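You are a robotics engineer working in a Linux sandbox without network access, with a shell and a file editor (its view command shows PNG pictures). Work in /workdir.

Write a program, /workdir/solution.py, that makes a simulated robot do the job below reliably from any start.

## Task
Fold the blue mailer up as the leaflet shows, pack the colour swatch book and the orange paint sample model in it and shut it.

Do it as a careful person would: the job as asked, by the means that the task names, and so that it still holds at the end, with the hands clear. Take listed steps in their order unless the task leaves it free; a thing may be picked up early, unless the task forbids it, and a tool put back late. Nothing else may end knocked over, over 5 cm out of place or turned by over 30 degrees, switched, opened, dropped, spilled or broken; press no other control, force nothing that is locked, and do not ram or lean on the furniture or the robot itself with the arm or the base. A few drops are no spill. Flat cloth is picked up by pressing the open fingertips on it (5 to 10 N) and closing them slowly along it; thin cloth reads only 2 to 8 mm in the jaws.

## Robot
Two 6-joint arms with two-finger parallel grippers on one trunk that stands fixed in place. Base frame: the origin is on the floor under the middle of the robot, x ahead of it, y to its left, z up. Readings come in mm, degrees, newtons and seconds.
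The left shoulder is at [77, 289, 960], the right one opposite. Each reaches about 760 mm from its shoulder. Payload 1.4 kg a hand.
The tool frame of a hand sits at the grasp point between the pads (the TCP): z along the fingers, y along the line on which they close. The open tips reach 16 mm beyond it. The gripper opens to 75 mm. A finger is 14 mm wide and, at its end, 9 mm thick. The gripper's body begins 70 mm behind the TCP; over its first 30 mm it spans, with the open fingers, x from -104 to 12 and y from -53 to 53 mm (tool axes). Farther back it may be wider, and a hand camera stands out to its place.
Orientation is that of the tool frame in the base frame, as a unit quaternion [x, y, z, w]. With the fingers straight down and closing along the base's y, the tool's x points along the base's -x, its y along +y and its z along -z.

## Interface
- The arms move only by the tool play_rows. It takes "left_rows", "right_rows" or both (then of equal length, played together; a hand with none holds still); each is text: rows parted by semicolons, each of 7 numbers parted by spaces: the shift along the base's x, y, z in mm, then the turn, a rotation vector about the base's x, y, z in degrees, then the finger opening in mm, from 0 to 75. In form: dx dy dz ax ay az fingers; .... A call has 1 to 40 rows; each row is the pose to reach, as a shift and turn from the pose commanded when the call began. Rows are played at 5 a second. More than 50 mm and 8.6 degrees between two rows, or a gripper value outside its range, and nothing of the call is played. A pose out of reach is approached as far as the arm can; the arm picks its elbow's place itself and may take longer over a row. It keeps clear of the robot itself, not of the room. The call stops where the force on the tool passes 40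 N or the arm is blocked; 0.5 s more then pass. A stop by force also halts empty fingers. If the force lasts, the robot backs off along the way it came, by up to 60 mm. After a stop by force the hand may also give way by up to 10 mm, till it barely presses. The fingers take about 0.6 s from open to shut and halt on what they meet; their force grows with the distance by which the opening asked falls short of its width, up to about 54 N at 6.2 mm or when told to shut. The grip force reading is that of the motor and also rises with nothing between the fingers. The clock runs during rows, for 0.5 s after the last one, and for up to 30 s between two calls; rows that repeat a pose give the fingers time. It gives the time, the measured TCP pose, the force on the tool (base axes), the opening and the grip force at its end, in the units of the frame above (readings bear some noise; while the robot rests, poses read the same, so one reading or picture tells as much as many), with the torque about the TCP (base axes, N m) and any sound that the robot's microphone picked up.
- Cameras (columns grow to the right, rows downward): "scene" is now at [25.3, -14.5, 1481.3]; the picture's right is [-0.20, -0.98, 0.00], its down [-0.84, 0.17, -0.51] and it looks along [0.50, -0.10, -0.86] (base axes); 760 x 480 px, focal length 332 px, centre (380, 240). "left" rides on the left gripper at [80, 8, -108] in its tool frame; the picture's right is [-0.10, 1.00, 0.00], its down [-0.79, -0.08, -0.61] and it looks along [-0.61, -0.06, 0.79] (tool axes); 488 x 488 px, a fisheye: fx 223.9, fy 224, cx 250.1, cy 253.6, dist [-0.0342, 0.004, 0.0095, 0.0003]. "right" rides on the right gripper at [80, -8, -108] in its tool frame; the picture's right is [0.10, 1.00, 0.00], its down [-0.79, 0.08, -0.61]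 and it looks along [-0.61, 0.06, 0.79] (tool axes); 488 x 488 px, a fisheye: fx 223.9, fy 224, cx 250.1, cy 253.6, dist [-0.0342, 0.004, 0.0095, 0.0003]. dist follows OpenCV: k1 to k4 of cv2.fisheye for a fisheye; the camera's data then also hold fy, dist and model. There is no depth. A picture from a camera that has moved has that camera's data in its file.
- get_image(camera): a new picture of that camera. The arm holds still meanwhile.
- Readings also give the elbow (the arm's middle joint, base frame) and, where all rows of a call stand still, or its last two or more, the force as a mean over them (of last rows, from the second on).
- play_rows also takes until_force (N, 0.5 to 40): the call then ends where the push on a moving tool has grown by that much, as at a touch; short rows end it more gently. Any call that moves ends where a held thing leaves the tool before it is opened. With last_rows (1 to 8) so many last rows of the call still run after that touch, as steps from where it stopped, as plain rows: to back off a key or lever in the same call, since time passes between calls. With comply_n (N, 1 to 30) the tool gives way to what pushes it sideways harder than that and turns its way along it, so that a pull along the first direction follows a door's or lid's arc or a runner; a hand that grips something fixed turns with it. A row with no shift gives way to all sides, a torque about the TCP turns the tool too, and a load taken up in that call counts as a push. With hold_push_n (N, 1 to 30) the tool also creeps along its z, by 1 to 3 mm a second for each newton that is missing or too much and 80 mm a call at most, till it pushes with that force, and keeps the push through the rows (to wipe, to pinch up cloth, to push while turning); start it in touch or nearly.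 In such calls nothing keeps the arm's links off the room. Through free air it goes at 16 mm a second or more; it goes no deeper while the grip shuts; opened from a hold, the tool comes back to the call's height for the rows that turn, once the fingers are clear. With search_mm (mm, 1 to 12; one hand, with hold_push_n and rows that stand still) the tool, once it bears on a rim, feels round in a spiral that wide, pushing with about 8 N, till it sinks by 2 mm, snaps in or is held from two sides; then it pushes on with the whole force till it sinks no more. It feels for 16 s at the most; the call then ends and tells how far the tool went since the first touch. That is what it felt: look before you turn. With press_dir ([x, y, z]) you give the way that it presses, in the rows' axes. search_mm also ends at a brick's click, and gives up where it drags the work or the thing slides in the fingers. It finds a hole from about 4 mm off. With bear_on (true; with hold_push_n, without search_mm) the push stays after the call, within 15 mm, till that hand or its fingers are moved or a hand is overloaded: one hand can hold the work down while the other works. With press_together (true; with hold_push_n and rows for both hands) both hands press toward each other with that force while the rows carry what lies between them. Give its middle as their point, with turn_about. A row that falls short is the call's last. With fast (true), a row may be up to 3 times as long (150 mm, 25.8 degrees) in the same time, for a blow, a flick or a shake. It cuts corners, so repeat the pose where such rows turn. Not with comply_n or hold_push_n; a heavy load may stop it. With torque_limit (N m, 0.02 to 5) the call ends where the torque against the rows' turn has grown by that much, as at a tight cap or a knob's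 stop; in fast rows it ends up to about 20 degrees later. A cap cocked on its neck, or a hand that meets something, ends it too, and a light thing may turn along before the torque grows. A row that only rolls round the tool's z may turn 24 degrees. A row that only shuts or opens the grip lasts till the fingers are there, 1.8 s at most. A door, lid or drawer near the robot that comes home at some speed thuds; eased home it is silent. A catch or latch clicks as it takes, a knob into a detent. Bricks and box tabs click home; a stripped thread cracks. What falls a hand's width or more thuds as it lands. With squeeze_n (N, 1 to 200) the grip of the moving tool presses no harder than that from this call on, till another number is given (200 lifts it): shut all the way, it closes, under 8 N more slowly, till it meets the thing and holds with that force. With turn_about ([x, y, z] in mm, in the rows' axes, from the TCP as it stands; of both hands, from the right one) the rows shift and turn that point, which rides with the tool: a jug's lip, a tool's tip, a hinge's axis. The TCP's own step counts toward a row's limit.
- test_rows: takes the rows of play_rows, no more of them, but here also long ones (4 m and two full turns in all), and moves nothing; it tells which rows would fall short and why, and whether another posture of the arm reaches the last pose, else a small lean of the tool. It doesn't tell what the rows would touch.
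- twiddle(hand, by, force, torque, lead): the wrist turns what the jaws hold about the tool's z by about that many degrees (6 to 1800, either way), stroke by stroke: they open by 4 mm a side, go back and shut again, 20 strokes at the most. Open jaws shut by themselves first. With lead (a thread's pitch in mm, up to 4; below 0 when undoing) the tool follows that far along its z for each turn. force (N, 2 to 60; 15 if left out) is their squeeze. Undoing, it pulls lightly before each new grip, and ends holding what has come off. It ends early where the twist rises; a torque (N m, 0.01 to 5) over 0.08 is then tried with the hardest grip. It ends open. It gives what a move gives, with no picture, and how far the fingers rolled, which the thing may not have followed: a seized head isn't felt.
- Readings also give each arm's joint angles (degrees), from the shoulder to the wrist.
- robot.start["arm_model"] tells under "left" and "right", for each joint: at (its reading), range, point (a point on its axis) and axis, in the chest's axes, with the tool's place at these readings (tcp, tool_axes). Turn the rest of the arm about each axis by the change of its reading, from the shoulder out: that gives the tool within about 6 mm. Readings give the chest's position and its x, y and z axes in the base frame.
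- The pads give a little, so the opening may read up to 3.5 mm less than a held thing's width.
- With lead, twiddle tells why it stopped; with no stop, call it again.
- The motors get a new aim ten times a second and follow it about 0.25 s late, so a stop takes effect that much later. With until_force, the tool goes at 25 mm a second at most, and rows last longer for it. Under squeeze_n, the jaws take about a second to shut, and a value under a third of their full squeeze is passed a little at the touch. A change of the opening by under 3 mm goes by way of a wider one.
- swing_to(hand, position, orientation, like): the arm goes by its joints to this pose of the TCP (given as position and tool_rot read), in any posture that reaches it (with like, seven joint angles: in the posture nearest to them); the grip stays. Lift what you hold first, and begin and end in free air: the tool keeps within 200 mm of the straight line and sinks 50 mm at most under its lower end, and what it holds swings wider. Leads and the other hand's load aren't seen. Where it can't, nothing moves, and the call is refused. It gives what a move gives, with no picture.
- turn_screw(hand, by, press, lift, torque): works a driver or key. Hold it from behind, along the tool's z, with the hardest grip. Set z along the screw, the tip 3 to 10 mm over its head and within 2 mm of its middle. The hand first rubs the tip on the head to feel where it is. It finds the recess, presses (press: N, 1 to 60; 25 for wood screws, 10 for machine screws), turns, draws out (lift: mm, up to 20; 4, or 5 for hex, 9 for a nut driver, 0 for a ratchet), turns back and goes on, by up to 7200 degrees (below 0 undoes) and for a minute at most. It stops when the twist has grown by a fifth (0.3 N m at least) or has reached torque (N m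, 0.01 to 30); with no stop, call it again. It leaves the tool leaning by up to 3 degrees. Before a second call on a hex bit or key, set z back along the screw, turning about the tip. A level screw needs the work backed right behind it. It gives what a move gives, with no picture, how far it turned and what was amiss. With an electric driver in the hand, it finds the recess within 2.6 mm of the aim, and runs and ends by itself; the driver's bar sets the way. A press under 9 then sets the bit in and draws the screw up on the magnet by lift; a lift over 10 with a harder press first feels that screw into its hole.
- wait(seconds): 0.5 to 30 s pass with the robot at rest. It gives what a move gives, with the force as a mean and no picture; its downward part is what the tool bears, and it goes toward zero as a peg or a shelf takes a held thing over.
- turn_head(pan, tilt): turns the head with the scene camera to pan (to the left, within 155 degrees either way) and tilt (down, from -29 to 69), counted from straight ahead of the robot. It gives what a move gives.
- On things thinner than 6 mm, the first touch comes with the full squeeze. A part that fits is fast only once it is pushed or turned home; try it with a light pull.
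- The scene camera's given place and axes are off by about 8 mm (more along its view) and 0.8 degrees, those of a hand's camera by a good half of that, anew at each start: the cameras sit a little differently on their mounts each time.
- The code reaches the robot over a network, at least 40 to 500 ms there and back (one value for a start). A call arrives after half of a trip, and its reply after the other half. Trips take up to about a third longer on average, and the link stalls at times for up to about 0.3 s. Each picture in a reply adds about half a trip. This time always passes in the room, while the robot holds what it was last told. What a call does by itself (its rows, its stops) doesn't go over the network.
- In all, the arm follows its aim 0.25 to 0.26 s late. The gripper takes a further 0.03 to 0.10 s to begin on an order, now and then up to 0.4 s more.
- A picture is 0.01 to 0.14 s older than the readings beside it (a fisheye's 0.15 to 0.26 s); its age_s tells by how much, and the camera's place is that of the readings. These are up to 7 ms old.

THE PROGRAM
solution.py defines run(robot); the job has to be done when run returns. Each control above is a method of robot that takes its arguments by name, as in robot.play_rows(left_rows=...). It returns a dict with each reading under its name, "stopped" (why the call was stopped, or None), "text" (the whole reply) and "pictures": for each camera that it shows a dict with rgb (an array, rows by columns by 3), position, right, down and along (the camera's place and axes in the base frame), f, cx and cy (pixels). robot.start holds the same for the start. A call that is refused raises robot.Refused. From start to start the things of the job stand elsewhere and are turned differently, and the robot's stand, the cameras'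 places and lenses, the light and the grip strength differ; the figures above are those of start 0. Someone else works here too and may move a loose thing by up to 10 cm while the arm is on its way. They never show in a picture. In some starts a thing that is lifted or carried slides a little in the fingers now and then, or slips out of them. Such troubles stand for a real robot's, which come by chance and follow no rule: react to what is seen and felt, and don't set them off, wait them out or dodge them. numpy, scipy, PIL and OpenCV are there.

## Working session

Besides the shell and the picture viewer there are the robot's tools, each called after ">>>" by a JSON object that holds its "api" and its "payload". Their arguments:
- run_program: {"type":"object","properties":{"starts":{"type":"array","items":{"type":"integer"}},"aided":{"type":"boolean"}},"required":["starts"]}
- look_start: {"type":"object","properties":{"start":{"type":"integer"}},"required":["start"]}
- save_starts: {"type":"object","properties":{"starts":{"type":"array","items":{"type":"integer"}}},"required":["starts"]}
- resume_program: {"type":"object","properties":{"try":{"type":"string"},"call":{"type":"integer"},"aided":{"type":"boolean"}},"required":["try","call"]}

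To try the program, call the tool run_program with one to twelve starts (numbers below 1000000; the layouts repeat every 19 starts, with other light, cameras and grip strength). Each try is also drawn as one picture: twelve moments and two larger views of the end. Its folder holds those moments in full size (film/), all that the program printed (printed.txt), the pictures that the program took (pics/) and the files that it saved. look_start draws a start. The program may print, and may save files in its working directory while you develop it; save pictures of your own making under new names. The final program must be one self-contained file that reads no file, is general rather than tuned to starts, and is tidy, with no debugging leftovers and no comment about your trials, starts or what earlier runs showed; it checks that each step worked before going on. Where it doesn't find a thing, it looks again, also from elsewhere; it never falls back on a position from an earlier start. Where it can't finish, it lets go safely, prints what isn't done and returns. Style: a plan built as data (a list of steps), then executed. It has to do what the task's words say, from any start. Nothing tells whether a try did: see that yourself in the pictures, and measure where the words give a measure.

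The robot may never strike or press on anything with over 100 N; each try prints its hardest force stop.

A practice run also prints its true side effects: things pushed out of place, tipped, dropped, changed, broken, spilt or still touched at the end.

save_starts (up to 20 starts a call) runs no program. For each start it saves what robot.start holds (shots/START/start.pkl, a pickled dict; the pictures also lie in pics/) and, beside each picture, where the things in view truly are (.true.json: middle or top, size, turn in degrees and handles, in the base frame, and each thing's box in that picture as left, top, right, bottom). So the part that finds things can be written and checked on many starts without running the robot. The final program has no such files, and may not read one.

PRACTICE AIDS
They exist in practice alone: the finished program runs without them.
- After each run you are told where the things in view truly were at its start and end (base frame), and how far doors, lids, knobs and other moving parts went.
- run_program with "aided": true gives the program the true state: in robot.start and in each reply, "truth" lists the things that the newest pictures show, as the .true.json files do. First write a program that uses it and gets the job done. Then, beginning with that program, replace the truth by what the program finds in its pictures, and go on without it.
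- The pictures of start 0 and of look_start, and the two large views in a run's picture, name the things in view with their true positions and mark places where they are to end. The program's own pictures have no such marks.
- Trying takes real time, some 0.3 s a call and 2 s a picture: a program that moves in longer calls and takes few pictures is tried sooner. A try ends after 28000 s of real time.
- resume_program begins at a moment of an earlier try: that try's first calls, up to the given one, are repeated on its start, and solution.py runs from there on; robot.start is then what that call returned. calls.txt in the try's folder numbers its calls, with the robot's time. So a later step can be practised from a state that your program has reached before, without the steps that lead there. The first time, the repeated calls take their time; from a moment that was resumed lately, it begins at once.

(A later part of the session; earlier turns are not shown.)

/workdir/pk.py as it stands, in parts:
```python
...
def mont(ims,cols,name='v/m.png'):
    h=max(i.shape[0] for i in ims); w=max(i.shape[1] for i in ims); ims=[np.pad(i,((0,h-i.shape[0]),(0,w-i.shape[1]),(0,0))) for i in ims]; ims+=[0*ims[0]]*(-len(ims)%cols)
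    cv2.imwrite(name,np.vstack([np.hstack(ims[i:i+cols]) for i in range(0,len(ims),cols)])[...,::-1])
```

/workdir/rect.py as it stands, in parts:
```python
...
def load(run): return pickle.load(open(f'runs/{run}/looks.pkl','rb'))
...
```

```bash
cd /workdir && sed -n 290,540p job.py; cat dev.py solution.py
```

```text
    def lean_out(self, side, angle, press=0, rise=0):
        """Leans the front wall out, unless the other side already holds it upright."""
        if self.hinge.name == 'lid':
            self.swing_lid(88, 0, .6 * press, rise)
        else:
            self.bend(angle, press, rise)

    def fold_ear(self, side, end):
        def pose(angle, out=0, up=0):
            return behind_ear(end, self.crease(end), angle).but(vec(-out, 0, up)).on(side)

        if end == 'back':
            self.settle(*back_ear_needs(side))
            self.swing_lid(87, LID_BACK * (self.crease(OTHER[side] + ' outer') < 80), 6)
        else:
            self.hold_side(side)
            self.lean_out(side, 88, LID_HOLD)
        self.travel(side, pose(-15, 45, 20))
        self.look(side)
        start = max(self.crease(f'{side} {end} ear') - 25, -15)
        self.go(side, pose(start, 25), pose(start))
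        self.ease(side, *map(pose, steps(start + 5, EAR_FOLD, 16)))
        self.wait(7)
        self.note('ear held', side)
        self.ease(side, pose(EAR_FOLD - 25), pose(EAR_FOLD - 55), keep=.5)
        self.go(side, *map(pose, steps(EAR_FOLD - 55, 45, 15)), pose(45, 25, 10), pose(45, 50, 30))
        self.expect(f'{side} {end} ear', 80, 10)
        if end == 'back':
            self.swing_lid(86 if self.crease(OTHER[side] + ' outer') > 80 else 74, 5)
        self.look(side)

    def raise_side(self, side):
        def beside(x, z):
            return at_side(x, z, 48, forward=0).on(side)

        self.hold_side(side)
        self.travel(side, beside(-240, 35))
        self.look(side)
        self.lean_out(side, 70, rise=70)
        self.go(side, beside(-235, 18), beside(-188, 18))
        self.lean_out(side, 76, press=LID_HOLD)
        self.ease(side, *[under_side(a).on(side) for a in steps(15, 65, 11)])
        self.lean_out(side, 90, HOLD)
        self.ease(side, *[under_side(a).on(side) for a in steps(65, 92, 13)])
        self.wait(3)
        self.note('side up', side)
        self.go(side, *[under_side(a).on(side) for a in steps(90, 28, 12)], under_side(28).but(-30 * X).on(side))
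        for name, angle, spread in (('outer', 48, 8), ('top', 3, 4), ('inner', 2, 3)):
            self.expect(f'{side} {name}', angle, spread)
        self.look(side)

    def roll_side(self, side):
        def stroke(z, gap=0, press=0):
            return at_side(-85, z, 0, gap).but(press=press).on(side)

        self.settle(*roll_needs(side))
        self.swing_lid(UPRIGHT, -3, 5)
        start = min(self.crease(side + ' outer') - 20, 40)
        self.travel(side, under_side(start).but(-30 * X).on(side))
        self.look(side)
        self.note('upright', side)
        self.go(side, under_side(start).on(side))
        self.ease(side, *[under_side(a).on(side) for a in steps(start + 5, 90, 13)])
        self.ease(side, *[rolling(a).on(side) for a in steps(0, 90, 16)])
        for name, angle, spread in (('outer', 88, 4), ('top', 85, 8), ('inner', 12, 6)):
            self.expect(f'{side} {name}', angle, spread)
        self.look(side)
        self.note('roll 90', side)
        self.ease(side, *[rolling(a).on(side) for a in steps(90, 160, 13)])
        self.note('roll 160', side)
        self.heard = ''
        self.go(side, rolling(169).but(press=5).on(side), rolling(178).but(press=8).on(side), *[stroke(21, 0, 10)] * 3, steady=True, shift=8)
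        self.note('closed', side)
        for squeeze in (8, 12, 18):
            if 'click' not in self.heard:
                self.go(side, stroke(19, 15), stroke(19, 15), stroke(32, 15), stroke(32, 15))
                self.go(side, *[stroke(32)] * 4, stroke(28, 0, 10), *[stroke(24, 0, 20)] * 2, squeeze_n=squeeze, shift=10)
                self.note('stroke', side)
                self.go(side, *[stroke(24, 0, 20)] * 3, squeeze_n=200)
        self.go(side, stroke(19), stroke(19, 30), stroke(19, 30), stroke(19, 30), stroke(90, 30))
        for name, angle in (('outer', 90), ('top', 87), ('inner', 93)):
            self.expect(f'{side} {name}', angle, 3)
        self.look(side)

    def pack(self, name):
        def pick(up, gap):
            return self.local(item_grip(taking, middle + (up + 5 - size[2] / 2) * Z, yaw, gap))

        def put(shift, gap=0):
            return item_grip(setting, rest + shift, 0, gap, OFF_LID)

        size, (middle, yaw) = ITEMS[name], self.find_item(name)
        rest = vec(0, -6, CARD / 2 + 6 + (ITEMS['book'][2] if name == 'model' else 0))
        need = max((pack_need(hand, middle, yaw, rest) for hand in HANDS), key=self.prospect)
        self.settle(None, need)
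        hand, (taking, setting) = need.hand, need.best(self.belief.place)
        self.park(OTHER[hand])
        self.travel(hand, pick(70, size[1] + 28))
        middle, seen = self.find_item(name, hand)
        yaw += wrap(2 * (seen - yaw)) / 2
        self.go(hand, pick(32, size[1] + 28))
        self.ease(hand, pick(24, size[1] + 28), pick(0, size[1] + 28))
        self.go(hand, *[pick(0, 0)] * 6, steady=True, squeeze_n=30)
        self.go(hand, pick(40, 0), pick(90, 0), shift=20)
        self.note('picked', hand)
        if abs(self.opening(hand) - size[1]) > 8:
            raise Trouble(f'the {name} is not in the {hand} hand')
        tip, axes = self.where(hand)[:2]
        thing = lattice([(-size[0] / 2, size[0] / 2), (-size[1] / 2, size[1] / 2), (-5, size[2] - 5)], 15)
        self.loads[hand] = thing @ spin(Z * (yaw - self.belief.place[2])).T @ axes
        self.travel(hand, put(vec(0, -35, 85)))
        self.look(hand)
        self.go(hand, put(vec(0, -8, 78)))
        self.ease(hand, put(vec(0, -3, 70)), put(30 * Z), put(2 * Z))
        self.note('SET', hand)
        self.go(hand, *[put(up * Z, size[1] + 9) for up in (2, 2, 2, 70)], put(vec(0, -35, 95), size[1] + 9), steady=True, squeeze_n=200)
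        del self.loads[hand]
        self.park(hand)

    def fold_wing(self, side):
        def pose(angle, out=0):
            return behind_wing(self.belief.angles, angle).but(-out * X).on(side)

        self.settle(*wing_needs(side, self.belief.angles))
        self.swing_lid(88, 0, 6)
        self.travel(side, pose(-20, 45))
        self.look(side)
        start = max(self.crease(f'{side} wing') - 30, -20)
        self.go(side, pose(start, 25), pose(start))
        self.ease(side, *map(pose, steps(start + 5, VARIANT['wing'], 16)))
        self.wait(7)
        self.note('wing held', side)
        self.ease(side, pose(WING_FOLD - 25), pose(WING_FOLD - 55), keep=.5)
        self.go(side, *map(pose, steps(WING_FOLD - 55, 55, 15)), pose(55, 60))
        self.expect(f'{side} wing', 92, 10)
        self.look(side)

    def fold_flap(self):
        """Breaks the flap's crease; the hand that has the best reach for it also tucks it in."""
        def needs(hand):
            return [flap_need(hand), tuck_need(hand)] + [backstop_need(OTHER[hand])] * (VARIANT['how'] == 'B')

        hand = max(HANDS, key=lambda hand: min(map(self.prospect, needs(hand))))
        self.settle(*needs(hand))
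        self.park(OTHER[hand])
        self.bend(FLAP_RAISE, 5)
        self.wait(4)
        self.note('flap held', hand)
        if VARIANT['how'] == 'G':
            self.bend(FLAP_RAISE - VARIANT['soft'], 7, under=VARIANT['soft'])
            self.note('lid held', hand)
            self.bend(50, under=-4)
        self.let_go(50)
        self.look(hand)
        if VARIANT['how'] == 'A':
            option = self.pinch_ridge(hand)
            self.wait(2)
            self.go(hand, *[astride(option, 88, 0, *pair).on(hand) for pair in ((100, 12), (75, 22), (50, 25))],
                    astride(option, 88, 0, 50, 25).but(35 * Z).on(hand))
            self.expect('flap', 62, 8)
            self.look(hand)
            self.note('ridge', hand)
            self.settle(*needs(hand))
            self.bend(FLAP_RAISE - VARIANT['soft'], 7, under=VARIANT['soft'])
            self.note('lid held', hand)
            self.bend(70, 4, under=-14)
            self.note('lid back', hand)
            self.bend(62, under=0)
            self.let_go()
            self.look(hand)

    def pinch_ridge(self, hand):
        def pose(flap, spare):
            return astride(option, self.crease('back'), self.crease('lid'), flap, spare).on(hand)

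        option = tuck_need(hand).best(self.belief.place)
        self.travel(hand, pose(self.crease('flap') - 10, 25).but(35 * Z))
        self.look(hand)
        flap = self.crease('flap')
        self.go(hand, pose(flap - 12, 25).but(12 * Z))
        for angle in steps(flap - 12, FLAP_FOLD, 14):
            self.ease(hand, pose(angle, np.interp(angle, [70, 112], [20, 0])))
            self.note('  fold %.0f' % angle, hand)
        self.expect('flap', FLAP_FOLD, 8)
        return option

    def tuck(self):
        """Pinches the ridge of lid and flap, so that the flap passes inside the front wall, and pushes the lid shut."""
        def arc(goal):
            for angle in steps(self.crease('lid'), goal, 9):
                self.ease(hand, astride(option, 90, angle, FLAP_FOLD).on(hand))
                self.note('  arc %.0f' % angle, hand)
            self.expect('lid', goal - 5, 8)
            self.belief.doubt(Belief.PLACE, vec(6, 6, 2))
            self.look(hand)
            self.note('looked', hand)

        hand = max(HANDS, key=lambda hand: tuck_need(hand).rooms(self.belief.place[None]).max())
        other = OTHER[hand]
        if VARIANT['how'] == 'B':
            self.park(hand)
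            stand = backstop(backstop_need(other).best(self.belief.place)).on(other)
            self.travel(other, stand.but(vec(0, -35, 45)))
            self.look(other)
            self.go(other, stand.but(vec(0, -20, 22)))
            self.ease(other, stand.but(vec(0, -12, 10)), stand.but(vec(0, -5, 5)), stand.but(vec(0, 1, 4)))
            self.go(other, *[stand.but(Y, press=8)] * 2, steady=True)
            self.note('backstop', other)
            self.belief.doubt(Belief.PLACE, vec(3, 3, 1))
        else:
            self.park(other)
        option = self.pinch_ridge(hand)
        self.look(hand)
        self.note('looked', hand)
        arc(34)
        if VARIANT['how'] == 'B':
            if self.crease('lid') < 24:
                arc(40)
            self.note('backstop', other)
            self.go(other, stand.but(3 * Z), stand.but(4 * Z, back=70), stand.but(-70 * Y, back=90))
            self.park(other)
        arc(LID_TUCKED + 2)
        for extra in (6, 12):
            if self.crease('lid') < LID_TUCKED - 3:
                arc(LID_TUCKED + extra)
        self.go(hand, shutting(option, LID_TUCKED + 6, 0, self.aims[hand].gap).on(hand), steady=True, shift=8, turn=4)
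        self.note('  turned', hand)
        self.go(hand, shutting(option, LID_TUCKED + 8).on(hand), steady=True, shift=6)
        self.note('  opened', hand)
        for angle in steps(LID_TUCKED + 8, 90, 9):
            self.ease(hand, shutting(option, angle).on(hand))
            self.note('  down %.0f' % angle, hand)
        self.expect('lid', 88, 8)
        self.expect('flap', 90, 15)
        self.look(hand)
        for seconds in (10, 30):
            self.go(hand, *[shutting(option, 91, 8).on(hand)] * 2)
            self.wait(seconds)
            self.note('shut', hand)
            self.go(hand, shutting(option, 91).on(hand), shutting(option, 80).on(hand), shutting(option, 55).on(hand), shift=14)
            self.wait(5)
            self.look(hand)
            self.note('off', hand)
            if self.crease('lid') > 86:
                break
            self.go(hand, *[shutting(option, a).on(hand) for a in (72, 80, 88)], shift=14)
        self.go(hand, shutting(option, 55).but(40 * Z).on(hand), shift=14)
        self.park(hand)
"""development hooks: truth, logging, dry runs"""
import glob, copy, os, re, sys, pickle, contextlib, traceback, json
from job import *
np.set_printoptions(precision=1, suppress=True, linewidth=200)
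TRUE = {'front': 'front wall', 'back': 'back wall', 'lid': 'lid', 'flap': 'tuck flap'}
SHORT = {'front': 'F', 'back': 'B', 'lid': 'lid', 'flap': 'fl'}
for s in HANDS:
    for a, b, c in (('front ear', 'front ear', 'fe'), ('back ear', 'back ear', 'be'), ('outer', 'outer wall', 'o'), ('top', 'wall top', 't'), ('inner', 'inner wall', 'i'), ('wing', 'lid wing', 'w')):
        TRUE[f'{s} {a}'] = f'{s} {b}'; SHORT[f'{s} {a}'] = s[0] + c
LAY={0:((473,72,-33),(483,-290),(714,-79),238),1:((414,288,150),(344,-154),(650,-18),212),2:((333,200,-67),(428,-204),(657,-66),209),3:((411,312,-73),(467,-37),(689,52),234),4:((452,178,-66),(565,-257),(734,-140),292),5:((428,197,-106),(488,-260),(702,-92),234),6:((481,114,-77),(439,-228),(740,8),330),7:((377,293,-120),(530,-124),(724,-44),228),8:((421,258,-178),(321,-143),(689,-2),202),9:((462,254,-53),(515,-42),(730,40),234),10:((439,159,-115),(492,-192),(702,-120),244),11:((512,85,43),(438,-191),(756,-76),273),12:((490,245,-73),(508,-141),(766,65),340),13:((310,294,-123),(444,-134),(666,17),190),14:((427,276,-70),(468,-93),(724,100),292),15:((366,271,-47),(305,0),(586,8),177),16:((379,108,-80),(571,-200),(695,-162),292),17:((429,126,138),(391,-288),(650,-120),190),18:((461,132,-63),(504,-222),(740,-56),324)}
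def ints(v): return ' '.join('%.0f' % x for x in v)
import act
_wr=act.within_reach; NUDGED={}
def wr(hand,aim):
    out=_wr(hand,aim); d=np.linalg.norm(rotvec(out.axes@aim.axes.T))+np.linalg.norm(out.tip-aim.tip)
    if d>3:
        w=[t.name+':%d'%t.lineno for t in traceback.extract_stack() if t.filename.endswith('job.py')][-2:]; k=' '.join(w); NUDGED[k]=max(NUDGED.get(k,0),round(d))
    return out
act.within_reach=wr
class Hooks:
    oracle = True
    def __init__(s, robot):
        s.dry = getattr(robot, 'dry', False) is True; s.truth = {}; s.log = []; s.n = 0; s.looks = []
        s.heed(robot.start); s.marks = {}; s.resumed = None
        if not s.dry and robot.start['t'] > 5:
            best = []
            for f in sorted(glob.glob(f'/workdir/runs/*_start{start_number()}/marks2.pkl')):
                best += [(abs(m['reading']['t'] - robot.start['t']) + sum(abs(np.array(m['reading'][h + '_position']) - robot.start[h + '_position']).sum() for h in HANDS), f, m) for m in pickle.load(open(f, 'rb')).values()]
            e, f, m = min(best, key=lambda b: b[0]); print('resumed', f, m['step'], m['n'], 'off', round(e, 1))
            s.__dict__.update({k: v for k, v in m.items() if k != 'truth'}); s.robot, s.reading, s.resumed = robot, robot.start, m['step']
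            s.truth = {**m['truth'], **s.truth}; return
        super().__init__(robot)
        if s.oracle and s.truth: s.tell()
    def tight(s, score):
        if score < -3: NUDGED['tight ' + [t.name+':%d'%t.lineno for t in traceback.extract_stack() if t.filename.endswith(('job.py','solution.py'))][-1]] = round(score)
    def command(s, hand, way, pose=None): return super().command(hand, way._replace(press=0) if s.dry else way, pose)
    def heed(s, r):
        for t in r.get('truth') or []: s.truth[t['name'].replace('blue mailer ', '')] = t
    def call(s, control, **k):
        r = super().call(control, **k); s.n += 1; s.heed(r)
        s.log.append((control, k, {a: b for a, b in r.items() if a != 'pictures'}))
        for l in r.get('text', '').split('\n'):
            if re.search('click|sound|heard|thud|crack|microph', l): print(s.n, 'SOUND', l[:100])
        if r.get('stopped') and 'left the tool' not in r['stopped']: print(s.n, 'STOP', r['stopped'][:75])
        return r
    def true_state(s):
        m = s.truth['blue mailer']; return vec(*m['centre'][:2], m['yaw']), {k: s.truth[v]['now'] for k, v in TRUE.items() if v in s.truth}
    def tell(s):
        p, a = s.true_state(); b = s.belief; b.assume(Belief.PLACE, p, vec(.4, .4, .35)); b.assume(Belief.HEIGHT, 741.25, .1)
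        for k, v in a.items(): b.assume(Belief.CREASE[k], v, .6)
    def look(s, camera):
        s.track()
        if s.dry: s.n += 1; s.robot.r['t'] += 2; return 1
        v = s.view(camera); b = s.belief
        s.looks.append(dict(n=s.n, cam=camera, pic=s.last_pic, mean=b.mean.copy(), cov=b.cov.copy(), mount=dict(b.mount), nominal=b.nominal, truth=dict(s.truth), reading={k: x for k, x in s.reading.items() if k not in ('pictures', 'truth', 'text')}))
        s.tell(); old = s.where(camera).at if camera in HANDS else 0; sh = b.fit(v)
        if sh < .6 or camera in HANDS and abs(s.where(camera).at - old).max() > 7: print(s.n, 'look', camera, '%.2f' % sh, (s.where(camera).at - old) if camera in HANDS else '')
        s.anchor(); return sh
    def view(s, camera):
        get = s.robot.get_image
        class R:
            def __getattr__(_, n): return getattr(real, n)
            def get_image(_, **k): r = get(**k); s.last_pic = r['pictures'][camera]; return r
        real = s.robot; s.robot = R()
        try: return super().view(camera)
        finally: s.robot = real
    def crowding(s, P):
        _, tr, lf, ed = LAY[start_number() % 19]; T = panel_frames(s.belief.angles)
        pts = lambda names: np.concatenate([into(T[n], np.c_[PANELS[n].outline, 0 * PANELS[n].outline[:, 0]]) for n in names])
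        Rm = Rotation.from_euler('z', P[:, 2:], degrees=True).as_matrix()[:, None, :2, :2]; W = lambda p: (Rm @ p[None, :, :2, None])[..., 0] + P[:, None, :2]
        a = pts(PANELS); low = W(a[a[:, 2] < 30]); b = W(pts(['base'])); a = W(a); up = lambda v: np.maximum(v, 0)
        return up(a[..., 0].max(1) - lf[0] + 10) + up(165 - a[..., 0].min(1)) + up(ed + 5 - b[..., 0].min(1)) + up(112 - abs(low - tr).max(2).min(1))
    def find_item(s, name, hand=None):
        if hand and not s.dry: s.look(hand)
        t = s.truth[{'book': 'colour swatch book', 'model': 'orange paint sample model'}[name]]; return vec(*t['centre']), t['yaw']
    said = {}
    def note(s, tag, hand=None):
        if s.dry: return print(' ', tag) if tag.startswith('station') and os.environ.get('V') else None
        if tag.startswith('station'): return
        out = f'{s.n} {tag}'
        if hand:
            f = s.belief.pose[:3, :3].T @ s.reading.get(hand + '_mean force', s.reading[hand + '_force'])
            out += f' {hand[0]}[{ints(s.where(hand).at)}] F[{ints(f)}] op{s.opening(hand):.0f}'
        if 'blue mailer' in s.truth:
            p, a = s.true_state(); d = s.belief.pose[:2, :2].T @ (p[:2] - s.belief.place[:2]); m = s.truth['blue mailer']
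            out += f' err[{ints(d)} y{wrap(p[2] - s.belief.place[2]):.0f}]' + (f' z{m["centre"][2] - 741:.0f} t{m["tilt"]}' if m['tilt'] or m['centre'][2] > 743 else '')
            ch = {k: v for k, v in a.items() if abs(v - s.said.get(k, 0)) > 2.5 or tag.isupper() and abs(v) > 2.5}; s.said = {**s.said, **ch}
            out += ' | ' + ' '.join(f'{SHORT[k]}={v:.0f}' for k, v in ch.items())
            if tag in ('END', 'SET', '== book', '== model'):
                for n in ('colour swatch book', 'orange paint sample model'):
                    t = s.truth[n]; out += f' {n[:3]}[{ints(out_of(place_frame(p), vec(*t["centre"])))} y{wrap(t["yaw"] - p[2]):.0f} t{t.get("tilt")}]'
        print(out)
    def mark(s, step):
        if s.dry: return
        s.wait(.5); m = copy.deepcopy({k: v for k, v in s.__dict__.items() if k not in ('robot', 'log', 'looks', 'marks', 'last_pic', 'resumed', 'reading')})
        s.marks[s.n] = dict(m, step=step, reading={k: v for k, v in s.reading.items() if k not in ('pictures', 'truth', 'text')})
    def save(s):
        pickle.dump(s.marks, open('marks2.pkl', 'wb')); print('marks', ' '.join(f'{m["step"]}:{n}' for n, m in s.marks.items()).replace('left ', 'l').replace('right ', 'r'))
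        pickle.dump(s.log, open('log.pkl', 'wb')); pickle.dump(s.looks, open('looks.pkl', 'wb'))
def start_number(): return int(os.environ.get('ST') or re.findall(r'start(\d+)', os.getcwd())[-1])
def main(robot, cls, fs):
    j = type('Dev', (Hooks, cls), {})(robot); f = fs[start_number()] if isinstance(fs, dict) else fs
    NUDGED.clear()
    if j.dry: f(j); return print('  nudged',NUDGED) if NUDGED else None
    with open('log.txt', 'w', buffering=1) as o, contextlib.redirect_stdout(o):
        try: f(j)
        except BaseException as e:
            print('FAILED', repr(e)[:200], [f'{t.name}:{t.lineno}' for t in traceback.extract_tb(e.__traceback__)[1:]])
            try: j.note('END'); j.view('scene')
            except BaseException: pass
        finally:
            print('t', j.reading['t'], NUDGED); j.save()
            if not os.environ.get('SEE'): robot.turn_head(pan=150, tilt=-25)
import sys; sys.path.insert(0,'/workdir')
from dev import *
def survey(j):
    j.park(LEFT); j.look('scene'); j.travel(RIGHT,Way(vec(400,0,860),leaning(221,15,131),75),np.eye(4)); j.look(RIGHT); j.park(RIGHT)
PLAN=[('front',Job.fold_front,(),{'front':(60,120)}),('back',Job.fold_back,(),{'back':(38,100)}),('set back',Job.set_back,(),{'back':(70,115)})]
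for s in (LEFT,RIGHT):
    PLAN+=[(f'{s} {e} ear',Job.fold_ear,(s,e),{f'{s} {e} ear':(72 if s==LEFT else 76,100)}) for e in ('back','front')]+[(s+' raise',Job.raise_side,(s,),{s+' outer':(27,100)}),(s+' side',Job.roll_side,(s,),{s+' outer':(80,100),s+' inner':(75,105)})]
PLAN+=[('book',Job.pack,('book',),{}),('model',Job.pack,('model',),{})]+[(s+' wing',Job.fold_wing,(s,),{s+' wing':(75,115)}) for s in (RIGHT,LEFT)]
PLAN+=[('flap',Job.fold_flap,(),{'flap':(38,130)}),('tuck',Job.tuck,(),{'flap':(75,130),'lid':(62,100)})]
LAST='tuck'; HOW={62:'A',67:'A',66:'A',63:'G',61:'G',58:'G'}
def variant(n): return {'lean':(-2.5,-4.5,-1,-3.5) if n%2 else (-3.5,-2,-4.5,-1),'wing':155 if n%4 else 147,'r':27 if n%3 else 32,'how':HOW.get(n,'B'),'soft':{'B':0,'A':42,'G':33}[HOW.get(n,'B')]}
def whole(j):
    n=start_number(); VARIANT.update(variant(n))
    plan=PLAN; names=[p[0] for p in plan]
    if j.resumed: j.look('scene'); j.note('RESUMED')
    else: survey(j)
    for name,f,args,want in plan[names.index(j.resumed or 'front'):names.index(LAST)+1]:
        j.mark(name)
        for k in range(1 if name=='tuck' else 2):
            try: f(j,*args)
            except Trouble as e:
                if j.dry: raise
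                print('TROUBLE',name,str(e)[:90],[f'{t.name}:{t.lineno}' for t in traceback.extract_tb(e.__traceback__)[1:3]]); j.view('scene'); j.back_off(); j.look('scene'); j.note('AFTER')
                if not want: continue
            if j.dry: break
            if name in('tuck','shut'): j.wait(10)
            j.look('scene'); a=j.true_state()[1]; j.note(name.upper() if name in('right side','tuck','shut') else '== '+name)
            if all(lo<=a[n]<=hi for n,(lo,hi) in want.items()): break
        else:
            if 'wing' not in name and 'ear' not in name: raise Trouble('gave up '+name)
    j.mark((names+['end'])[names.index(LAST)+1])
    if j.holder: j.park(j.let_go())
    j.wait(30); j.view('scene') if not j.dry else 0; j.note('END')
def run(robot): main(robot,Job,whole)
```

```bash
cd /workdir && cat ev.py; cat pk.py; cat lg; cat dry.py; ls
```

```text
"""ev.py RUN... : tracking from the saved priors, without the truth"""
import sys,time
from pk import *
def prior(l):
    b=Belief(); b.mean,b.cov,b.mount,b.nominal=l['mean'].copy(),l['cov'].copy(),l['mount'],l['nominal']
    if l['cam'] in HANDS: b.assume(b.POSTURE[l['cam']],0,b.POSTURE_SPREAD)
    return b
def mkview(l,b):
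    v=View(l['cam'],l['pic']); parts=[]
    for h in HANDS:
        r=l['reading']; ax=Rotation.from_quat(r[h+'_tool_rot']).as_matrix(); q=solve_joints(h,r[h+'_position']+TIP*ax[:,2],ax)[0]+b.offsets(h)
        parts+=arm_parts(h,q,max(r[h+'_opening'],0))[:3 if h==l['cam'] else None]
    v.hide(b.camera(v)[0],parts); return v
def truth(l):
    m=l['truth']['blue mailer']; return vec(*m['centre'][:2],m['yaw']),{k:l['truth'][v]['now'] for k,v in TRUE.items() if v in l['truth']},m['tilt']
def errs(b,l):
    p,a,t=truth(l); d=b.pose[:2,:2].T@(p[:2]-b.place[:2]); return vec(*d,wrap(p[2]-b.place[2])),{k:a[k]-b.angles[k] for k in a}
def draw(l,b,v,zoom=None):
    im=l['pic']['rgb'].copy(); im[v.hidden>0]=im[v.hidden>0]*.6+(60,0,0); cam=b.camera(v)[0]; k=1; o=vec(0,0)
    if l['cam']=='scene':
        o=np.clip(v.project(cam,b.mean[:3]+50*Z)-122,0,(760-244,480-244)).astype(int); k=2; im=cv2.resize(im[o[1]:o[1]+244,o[0]:o[0]+244],None,fx=2,fy=2,interpolation=cv2.INTER_CUBIC)
    ed,rows,miss,found,inv=b.measure(v,2.5)
    for p,pl,f,m,i in zip((v.project(cam,ed.point)-o+.5)*k-.5,ed.plain,found,miss,inv):
        if i: cv2.circle(im,tuple(int(x) for x in p),1,((0,255,0) if pl else (0,255,255)) if f and abs(m)<1.5 else ((255,0,0) if pl else (255,0,255)),-1)
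    return im
if __name__=='__main__':
  for run in sys.argv[1:]:
    print('#',run); t=time.time()
    for l in load(run):
        b=prior(l); b.doubt(b.PLACE,vec(2,2,1)); b.doubt(np.arange(4,21),np.where(abs(b.mean[4:21])>10,3,1))
        e0,a0=errs(b,l); v=mkview(l,b); b=b.seen(v); e,a=errs(b,l); step=step_of(run,l['n'])
        if b.share<.7 or abs(e).max()>5 or max(abs(x) for k,x in a.items() if 'ear' not in k or 'ear' in step)>6 or os.environ.get('A'):
            print(l['n'],step,l['cam'],'%.2f'%b.share,'t%d'%truth(l)[2],f'[{ints(e0)}]->[{ints(e)}]',' '.join(f'{SHORT[k]}:{a0[k]:.0f}>{a[k]:.0f}' for k in a if abs(a[k])>5 or abs(a0[k])>12),flush=True)
    print('t',round(time.time()-t))
from rect import *
def step_of(run,n):
    M=pickle.load(open(f'runs/{run}/marks2.pkl','rb')); return ([m['step'] for k,m in M.items() if k<=n] or ['-'])[-1]
def mont(ims,cols,name='v/m.png'):
    h=max(i.shape[0] for i in ims); w=max(i.shape[1] for i in ims); ims=[np.pad(i,((0,h-i.shape[0]),(0,w-i.shape[1]),(0,0))) for i in ims]; ims+=[0*ims[0]]*(-len(ims)%cols)
    cv2.imwrite(name,np.vstack([np.hstack(ims[i:i+cols]) for i in range(0,len(ims),cols)])[...,::-1])
#!/bin/bash
# lg RUN [starts] [from-pattern] : logs of a run
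R=$1; S=${2:-*}; P=${3:-.}
for s in ${S//,/ }; do for r in /workdir/runs/${R}_start$s; do echo "# $(basename $r)"; cut -c1-170 $r/log.txt | sed 's/  */ /g; s/ err\[-\?[01] -\?[01] y-\?[01]\]//; s/-0\b/0/g' | awk -v p="$P" 'f||$0~p{f=1;print}' ; done; done; date +%H:%M
"""offline kinematic dry run: python3 dry.py START..."""
import sys,os,pickle,json,traceback
from geo import *
import solution
class Fake:
    dry=True
    class Refused(Exception): pass
    def __init__(s,st):
        S=pickle.load(open(f'shots/{st%19}/start.pkl','rb')); T={}
        for c in ['scene','left','right']:
            for t in json.load(open(f'shots/{st%19}/pics/000_{c}.true.json'))['things']: T[t['name']]=t
        s.start=dict(S,truth=list(T.values())); s.r=dict(S); s.n=0; s.bad={}
    def set(s,h,p,R,g):
        q,m=solve_joints(h,p+16*R[:,2],R); w=[t.name+':%d'%t.lineno for t in traceback.extract_stack() if t.filename.endswith(('job.py','ways.py','solution.py','fm.py'))][-1]
        if m<.5 and m<s.bad.get(w,[9])[0]: s.bad[w]=(round(float(m)),h,np.round(q))
        s.r[h+'_position']=list(p); s.r[h+'_tool_rot']=Rotation.from_matrix(R).as_quat(); s.r[h+'_opening']=max(g,2)
    def play_rows(s,**k):
        s.n+=1
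        for h in HANDS:
            if h+'_rows' in k:
                h0=h
                p,R=np.array(s.r[h+'_position']),Rotation.from_quat(s.r[h+'_tool_rot']).as_matrix(); rows=[np.array(r.split(),float) for r in k[h+'_rows'].split(';')]; last=np.zeros(7)
                for v in rows:
                    assert np.linalg.norm(v[:3]-last[:3])<=50 and np.linalg.norm(rotvec(spin(v[3:6])@spin(last[3:6]).T))<=8.6,(v,last); last=v
                    s.set(h,p+v[:3],spin(v[3:6])@R,v[6])
        if k.get('squeeze_n',200)<16: s.r[h0+'_opening']=69
        s.bad.setdefault('_',None); s.bad['_']={30:h0,200:None}.get(k.get('squeeze_n'),s.bad['_'])
        if s.bad['_']: s.r[s.bad['_']+'_opening']=39
        s.r['t']+=len(rows)*.2+.8; return dict(s.r)
    def wait(s,seconds): s.r['t']+=seconds; return dict(s.r)
    def __getattr__(s,n): return lambda **k:dict(s.r)
for st in sys.argv[1:]:
    os.environ['ST']=st; f=Fake(int(st))
    try: solution.run(f)
    except Exception as e: print('FAILED',repr(e),[f'{t.name}:{t.lineno}' for t in traceback.extract_tb(e.__traceback__)[2:]])
    for k,v in [x for x in f.bad.items() if x[0]!='_'][:8]: print('  ',k,*v)
    print(st,'dry',f.n,'calls',round(f.r['t']),'s')
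__pycache__
a1.py
a2.py
a3.py
a4.py
aa.py
act.py
aud.py
box.py
cal.pkl
cal.py
cal2.py
calchk.py
calchk2.py
cl.py
cl2.py
dev.py
drive.py
dry.py
dump.py
ev.py
ev2.py
exp_A2.py
eye.py
fing.py
flat.py
fm.py
frc.py
geo.py
job.py
lay.py
lg
lib.py
mont.py
mv.py
near.py
o1.py
o10.py
o11.py
o2.py
o3.py
o4.py
o5.py
o6.py
o7.py
o8.py
o9.py
old
pics
pk.py
plan1.py
rect.py
rect2.py
rect3.py
runs
seq.py
sh.py
shots
solution.py
st2.py
st3.py
st4.py
st5.py
st6.py
start0
t1.py
top.py
tr.py
v
vis.py
w1.py
ways.py
wedge.py
xp.py
xq.py
xr.py
z1.py
z2.py
```

```bash
cd /workdir && export OMP_NUM_THREADS=1 OPENBLAS_NUM_THREADS=1 && cat rect.py | head -40; cat top.py; python3 -c "
import pickle,numpy as np
for s in range(19):
    S=pickle.load(open(f'shots/{s}/start.pkl','rb')); p=S['pictures']['scene']
    print(s,S['head pan, tilt'],np.round(S['left_position']),np.round(S['right_position']),p['rgb'].shape,round(p['f']),np.round(p['position']),np.round(S['chest position']))
"; python3 -c "
import json
print(json.dumps([t for t in json.load(open('/workdir/shots/2/pics/000_scene.true.json'))['things'] if 'mailer ' not in t['name']])[:2500])"
```

```text
import pickle,sys,glob
from dev import *
def load(run): return pickle.load(open(f'runs/{run}/looks.pkl','rb'))
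def belief(l):
    b=Belief(); b.mean,b.cov,b.mount,b.nominal=l['mean'].copy(),l['cov'].copy(),l['mount'],l['nominal']
    m=l['truth']['blue mailer']; b.assume(Belief.PLACE,vec(*m['centre'][:2],m['yaw']),vec(.4,.4,.35))
    for k,v in TRUE.items():
        if v in l['truth']: b.assume(Belief.CREASE[k],l['truth'][v]['now'],.3)
    return b
if __name__=='__main__':
    out=[]
    for run in ('030_start61','030_start19','030_start24','030_start29','029_start24'):
        for l in load(run)[:6]:
            if l['cam']=='scene': continue
            b=belief(l); v=View(l['cam'],l['pic']); sh=b.fit(v); cam=b.camera(v)[0]
            for s in (-1,1):
                xs,ys=np.meshgrid(np.arange(70,100,.125),np.arange(-15,15,.25))
                P=into(b.pose,np.stack([s*xs,ys,0*xs+1.25],-1)); d=np.linalg.norm(P[60,90]-cam[:3,3]); px=v.project(cam,P)
                if d<260 and sh>.8 and v.holds(px).all():
                    im=np.stack([sample(v.rgb[...,c],px) for c in (2,1,0)],-1); 
                    if (im[...,0]-im[...,2]).mean()<.1: continue
                    im=(np.clip(im,0,1)**.7*255).astype(np.uint8).copy()
                    for x in (80,85,88.3): cv2.line(im,(int((x-70)*8),0),(int((x-70)*8),12),(0,0,255),1)
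                    e=out_of(b.pose,cam[:3,3]); cv2.putText(im,'%d %d %d'%(e[0]*s,e[1],e[2]),(2,115),0,.4,(0,255,255)); out.append(im)
    out=out[:16]; out+= [0*out[0]]*(-len(out)%4); cv2.imwrite('v/m.png',np.vstack([np.hstack(out[i:i+4]) for i in range(0,len(out),4)])); print(len(out))
from lib import *
ims=[]
for s in range(19):
    p=pickle.load(open(f'shots/{s}/start.pkl','rb'))['pictures']['scene']
    X,Y=np.meshgrid(np.arange(900,100,-3.2),np.arange(750,-450,-3.2),indexing='ij')
    u=project(p,np.c_[X.ravel(),Y.ravel(),0*X.ravel()+740]).reshape(*X.shape,2).astype(np.float32)
    im=cv2.remap(p['rgb'][:,:,::-1].copy(),u[...,0],u[...,1],cv2.INTER_LINEAR); im=(255*np.clip(im/np.percentile(im,97),0,1)**.8).astype(np.uint8)
    for x in (200,400,600): cv2.line(im,(0,int((900-x)/3.2)),(400,int((900-x)/3.2)),(0,0,255),1)
    for y in (-300,0,300): cv2.line(im,(int((750-y)/3.2),0),(int((750-y)/3.2),400),(0,0,255),1)
    cv2.putText(im,str(s),(4,20),0,.7,(0,255,255),2); ims.append(im)
ims.append(0*im)
cv2.imwrite('v/top.png',np.vstack([np.hstack(ims[i:i+4]) for i in range(0,20,4)]))
0 [-11.5, 59.3] [315. 112. 954.] [ 238. -495.  974.] (480, 760, 3) 332 [  25.  -14. 1481.] [  0.  -0. 960.]
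1 [10.5, 58.2] [210. 515. 973.] [269. -42. 954.] (480, 760, 3) 303 [  27.   14. 1483.] [ -0.  -0. 960.]
2 [-3.9, 64.1] [360. 245. 953.] [ 277. -441.  953.] (480, 760, 3) 370 [  20.   -4. 1476.] [ -0.  -0. 960.]
3 [9.0, 50.3] [ 280.  277. 1013.] [ 307. -378.  949.] (480, 760, 3) 371 [  36.   13. 1494.] [ -0.   0. 960.]
4 [-5.3, 58.1] [359. 162. 953.] [ 329. -521.  953.] (480, 760, 3) 347 [  28.   -7. 1483.] [  0.   0. 960.]
5 [-12.1, 59.2] [347. 188. 954.] [ 334. -516.  953.] (480, 760, 3) 385 [  25.  -15. 1482.] [ -0.   0. 960.]
6 [-10.4, 60.4] [361. 163. 954.] [ 255. -474.  993.] (480, 760, 3) 326 [  24.  -13. 1480.] [ -0.   0. 960.]
7 [22.4, 61.1] [ 298.  257. 1015.] [ 380. -442.  950.] (480, 760, 3) 306 [  19.   27. 1479.] [  0.  -0. 960.]
8 [5.3, 63.8] [ 306.  250. 1019.] [ 295. -409. 1001.] (480, 760, 3) 303 [  21.    6. 1476.] [  0.  -0. 960.]
9 [6.4, 59.3] [ 338.  250. 1017.] [ 299. -402.  979.] (480, 760, 3) 347 [  26.    8. 1481.] [ -0.   0. 960.]
10 [18.3, 48.9] [307. 131. 954.] [ 335. -514.  953.] (480, 760, 3) 321 [  35.   27. 1496.] [ -0.  -0. 960.]
11 [-4.3, 58.6] [339. 511. 953.] [ 340. -200.  953.] (480, 760, 3) 370 [  27.   -6. 1482.] [ -0.   0. 960.]
12 [-3.8, 56.3] [ 230.  496. 1019.] [ 288. -424.  972.] (480, 760, 3) 382 [  30.   -5. 1485.] [ -0.   0. 960.]
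13 [7.9, 64.7] [ 327.  321. 1000.] [ 303. -391.  950.] (480, 760, 3) 302 [  19.    9. 1475.] [ -0.  -0. 960.]
14 [5.2, 60.2] [315. 290. 972.] [ 300. -402.  950.] (480, 760, 3) 374 [  25.    6. 1480.] [  0.   0. 960.]
15 [48.8, 68.8] [322. 350. 953.] [ 312. -361.  949.] (480, 760, 3) 306 [  -7.   45. 1470.] [ -0.   0. 960.]
16 [15.5, 68.8] [313. 119. 953.] [ 321. -535.  953.] (480, 760, 3) 305 [  12.   16. 1470.] [ -0.  -0. 960.]
17 [-11.9, 62.1] [316. 104. 954.] [ 353. -176.  953.] (480, 760, 3) 360 [  22.  -14. 1478.] [ -0.  -0. 960.]
18 [10.6, 61.9] [320.  95. 955.] [ 322. -529.  954.] (480, 760, 3) 394 [  22.   13. 1478.] [  0.   0. 960.]
[{"name": "blue mailer", "centre": [333.0, 200.0, 741.0], "size": [176.0, 103.0, 3.0], "yaw": -67.0, "tilt": 0, "foot_top_z": [740.0, 743.0], "box": [226, 220, 322, 296]}, {"name": "colour swatch book", "centre": [461.0, -184.0, 752.0], "size": [115.0, 36.0, 16.0], "yaw": -60.0, "tilt": 0, "foot_top_z": [744.0, 760.0], "box": [420, 171, 470, 210]}, {"name": "orange paint sample model", "centre": [396.0, -224.0, 753.0], "size": [100.0, 42.0, 19.0], "yaw": -55.0, "tilt": 0, "foot_top_z": [744.0, 763.0], "box": [447, 197, 487, 232]}]
```

```bash
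cd /workdir && export OMP_NUM_THREADS=1 OPENBLAS_NUM_THREADS=1 && python3 -c "
from pk import *
ims=[pickle.load(open(f'shots/{s}/start.pkl','rb'))['pictures']['scene']['rgb'] for s in (2,13,11,14,3,15)]
mont(ims,2)
"
```

```text
(no output)
```

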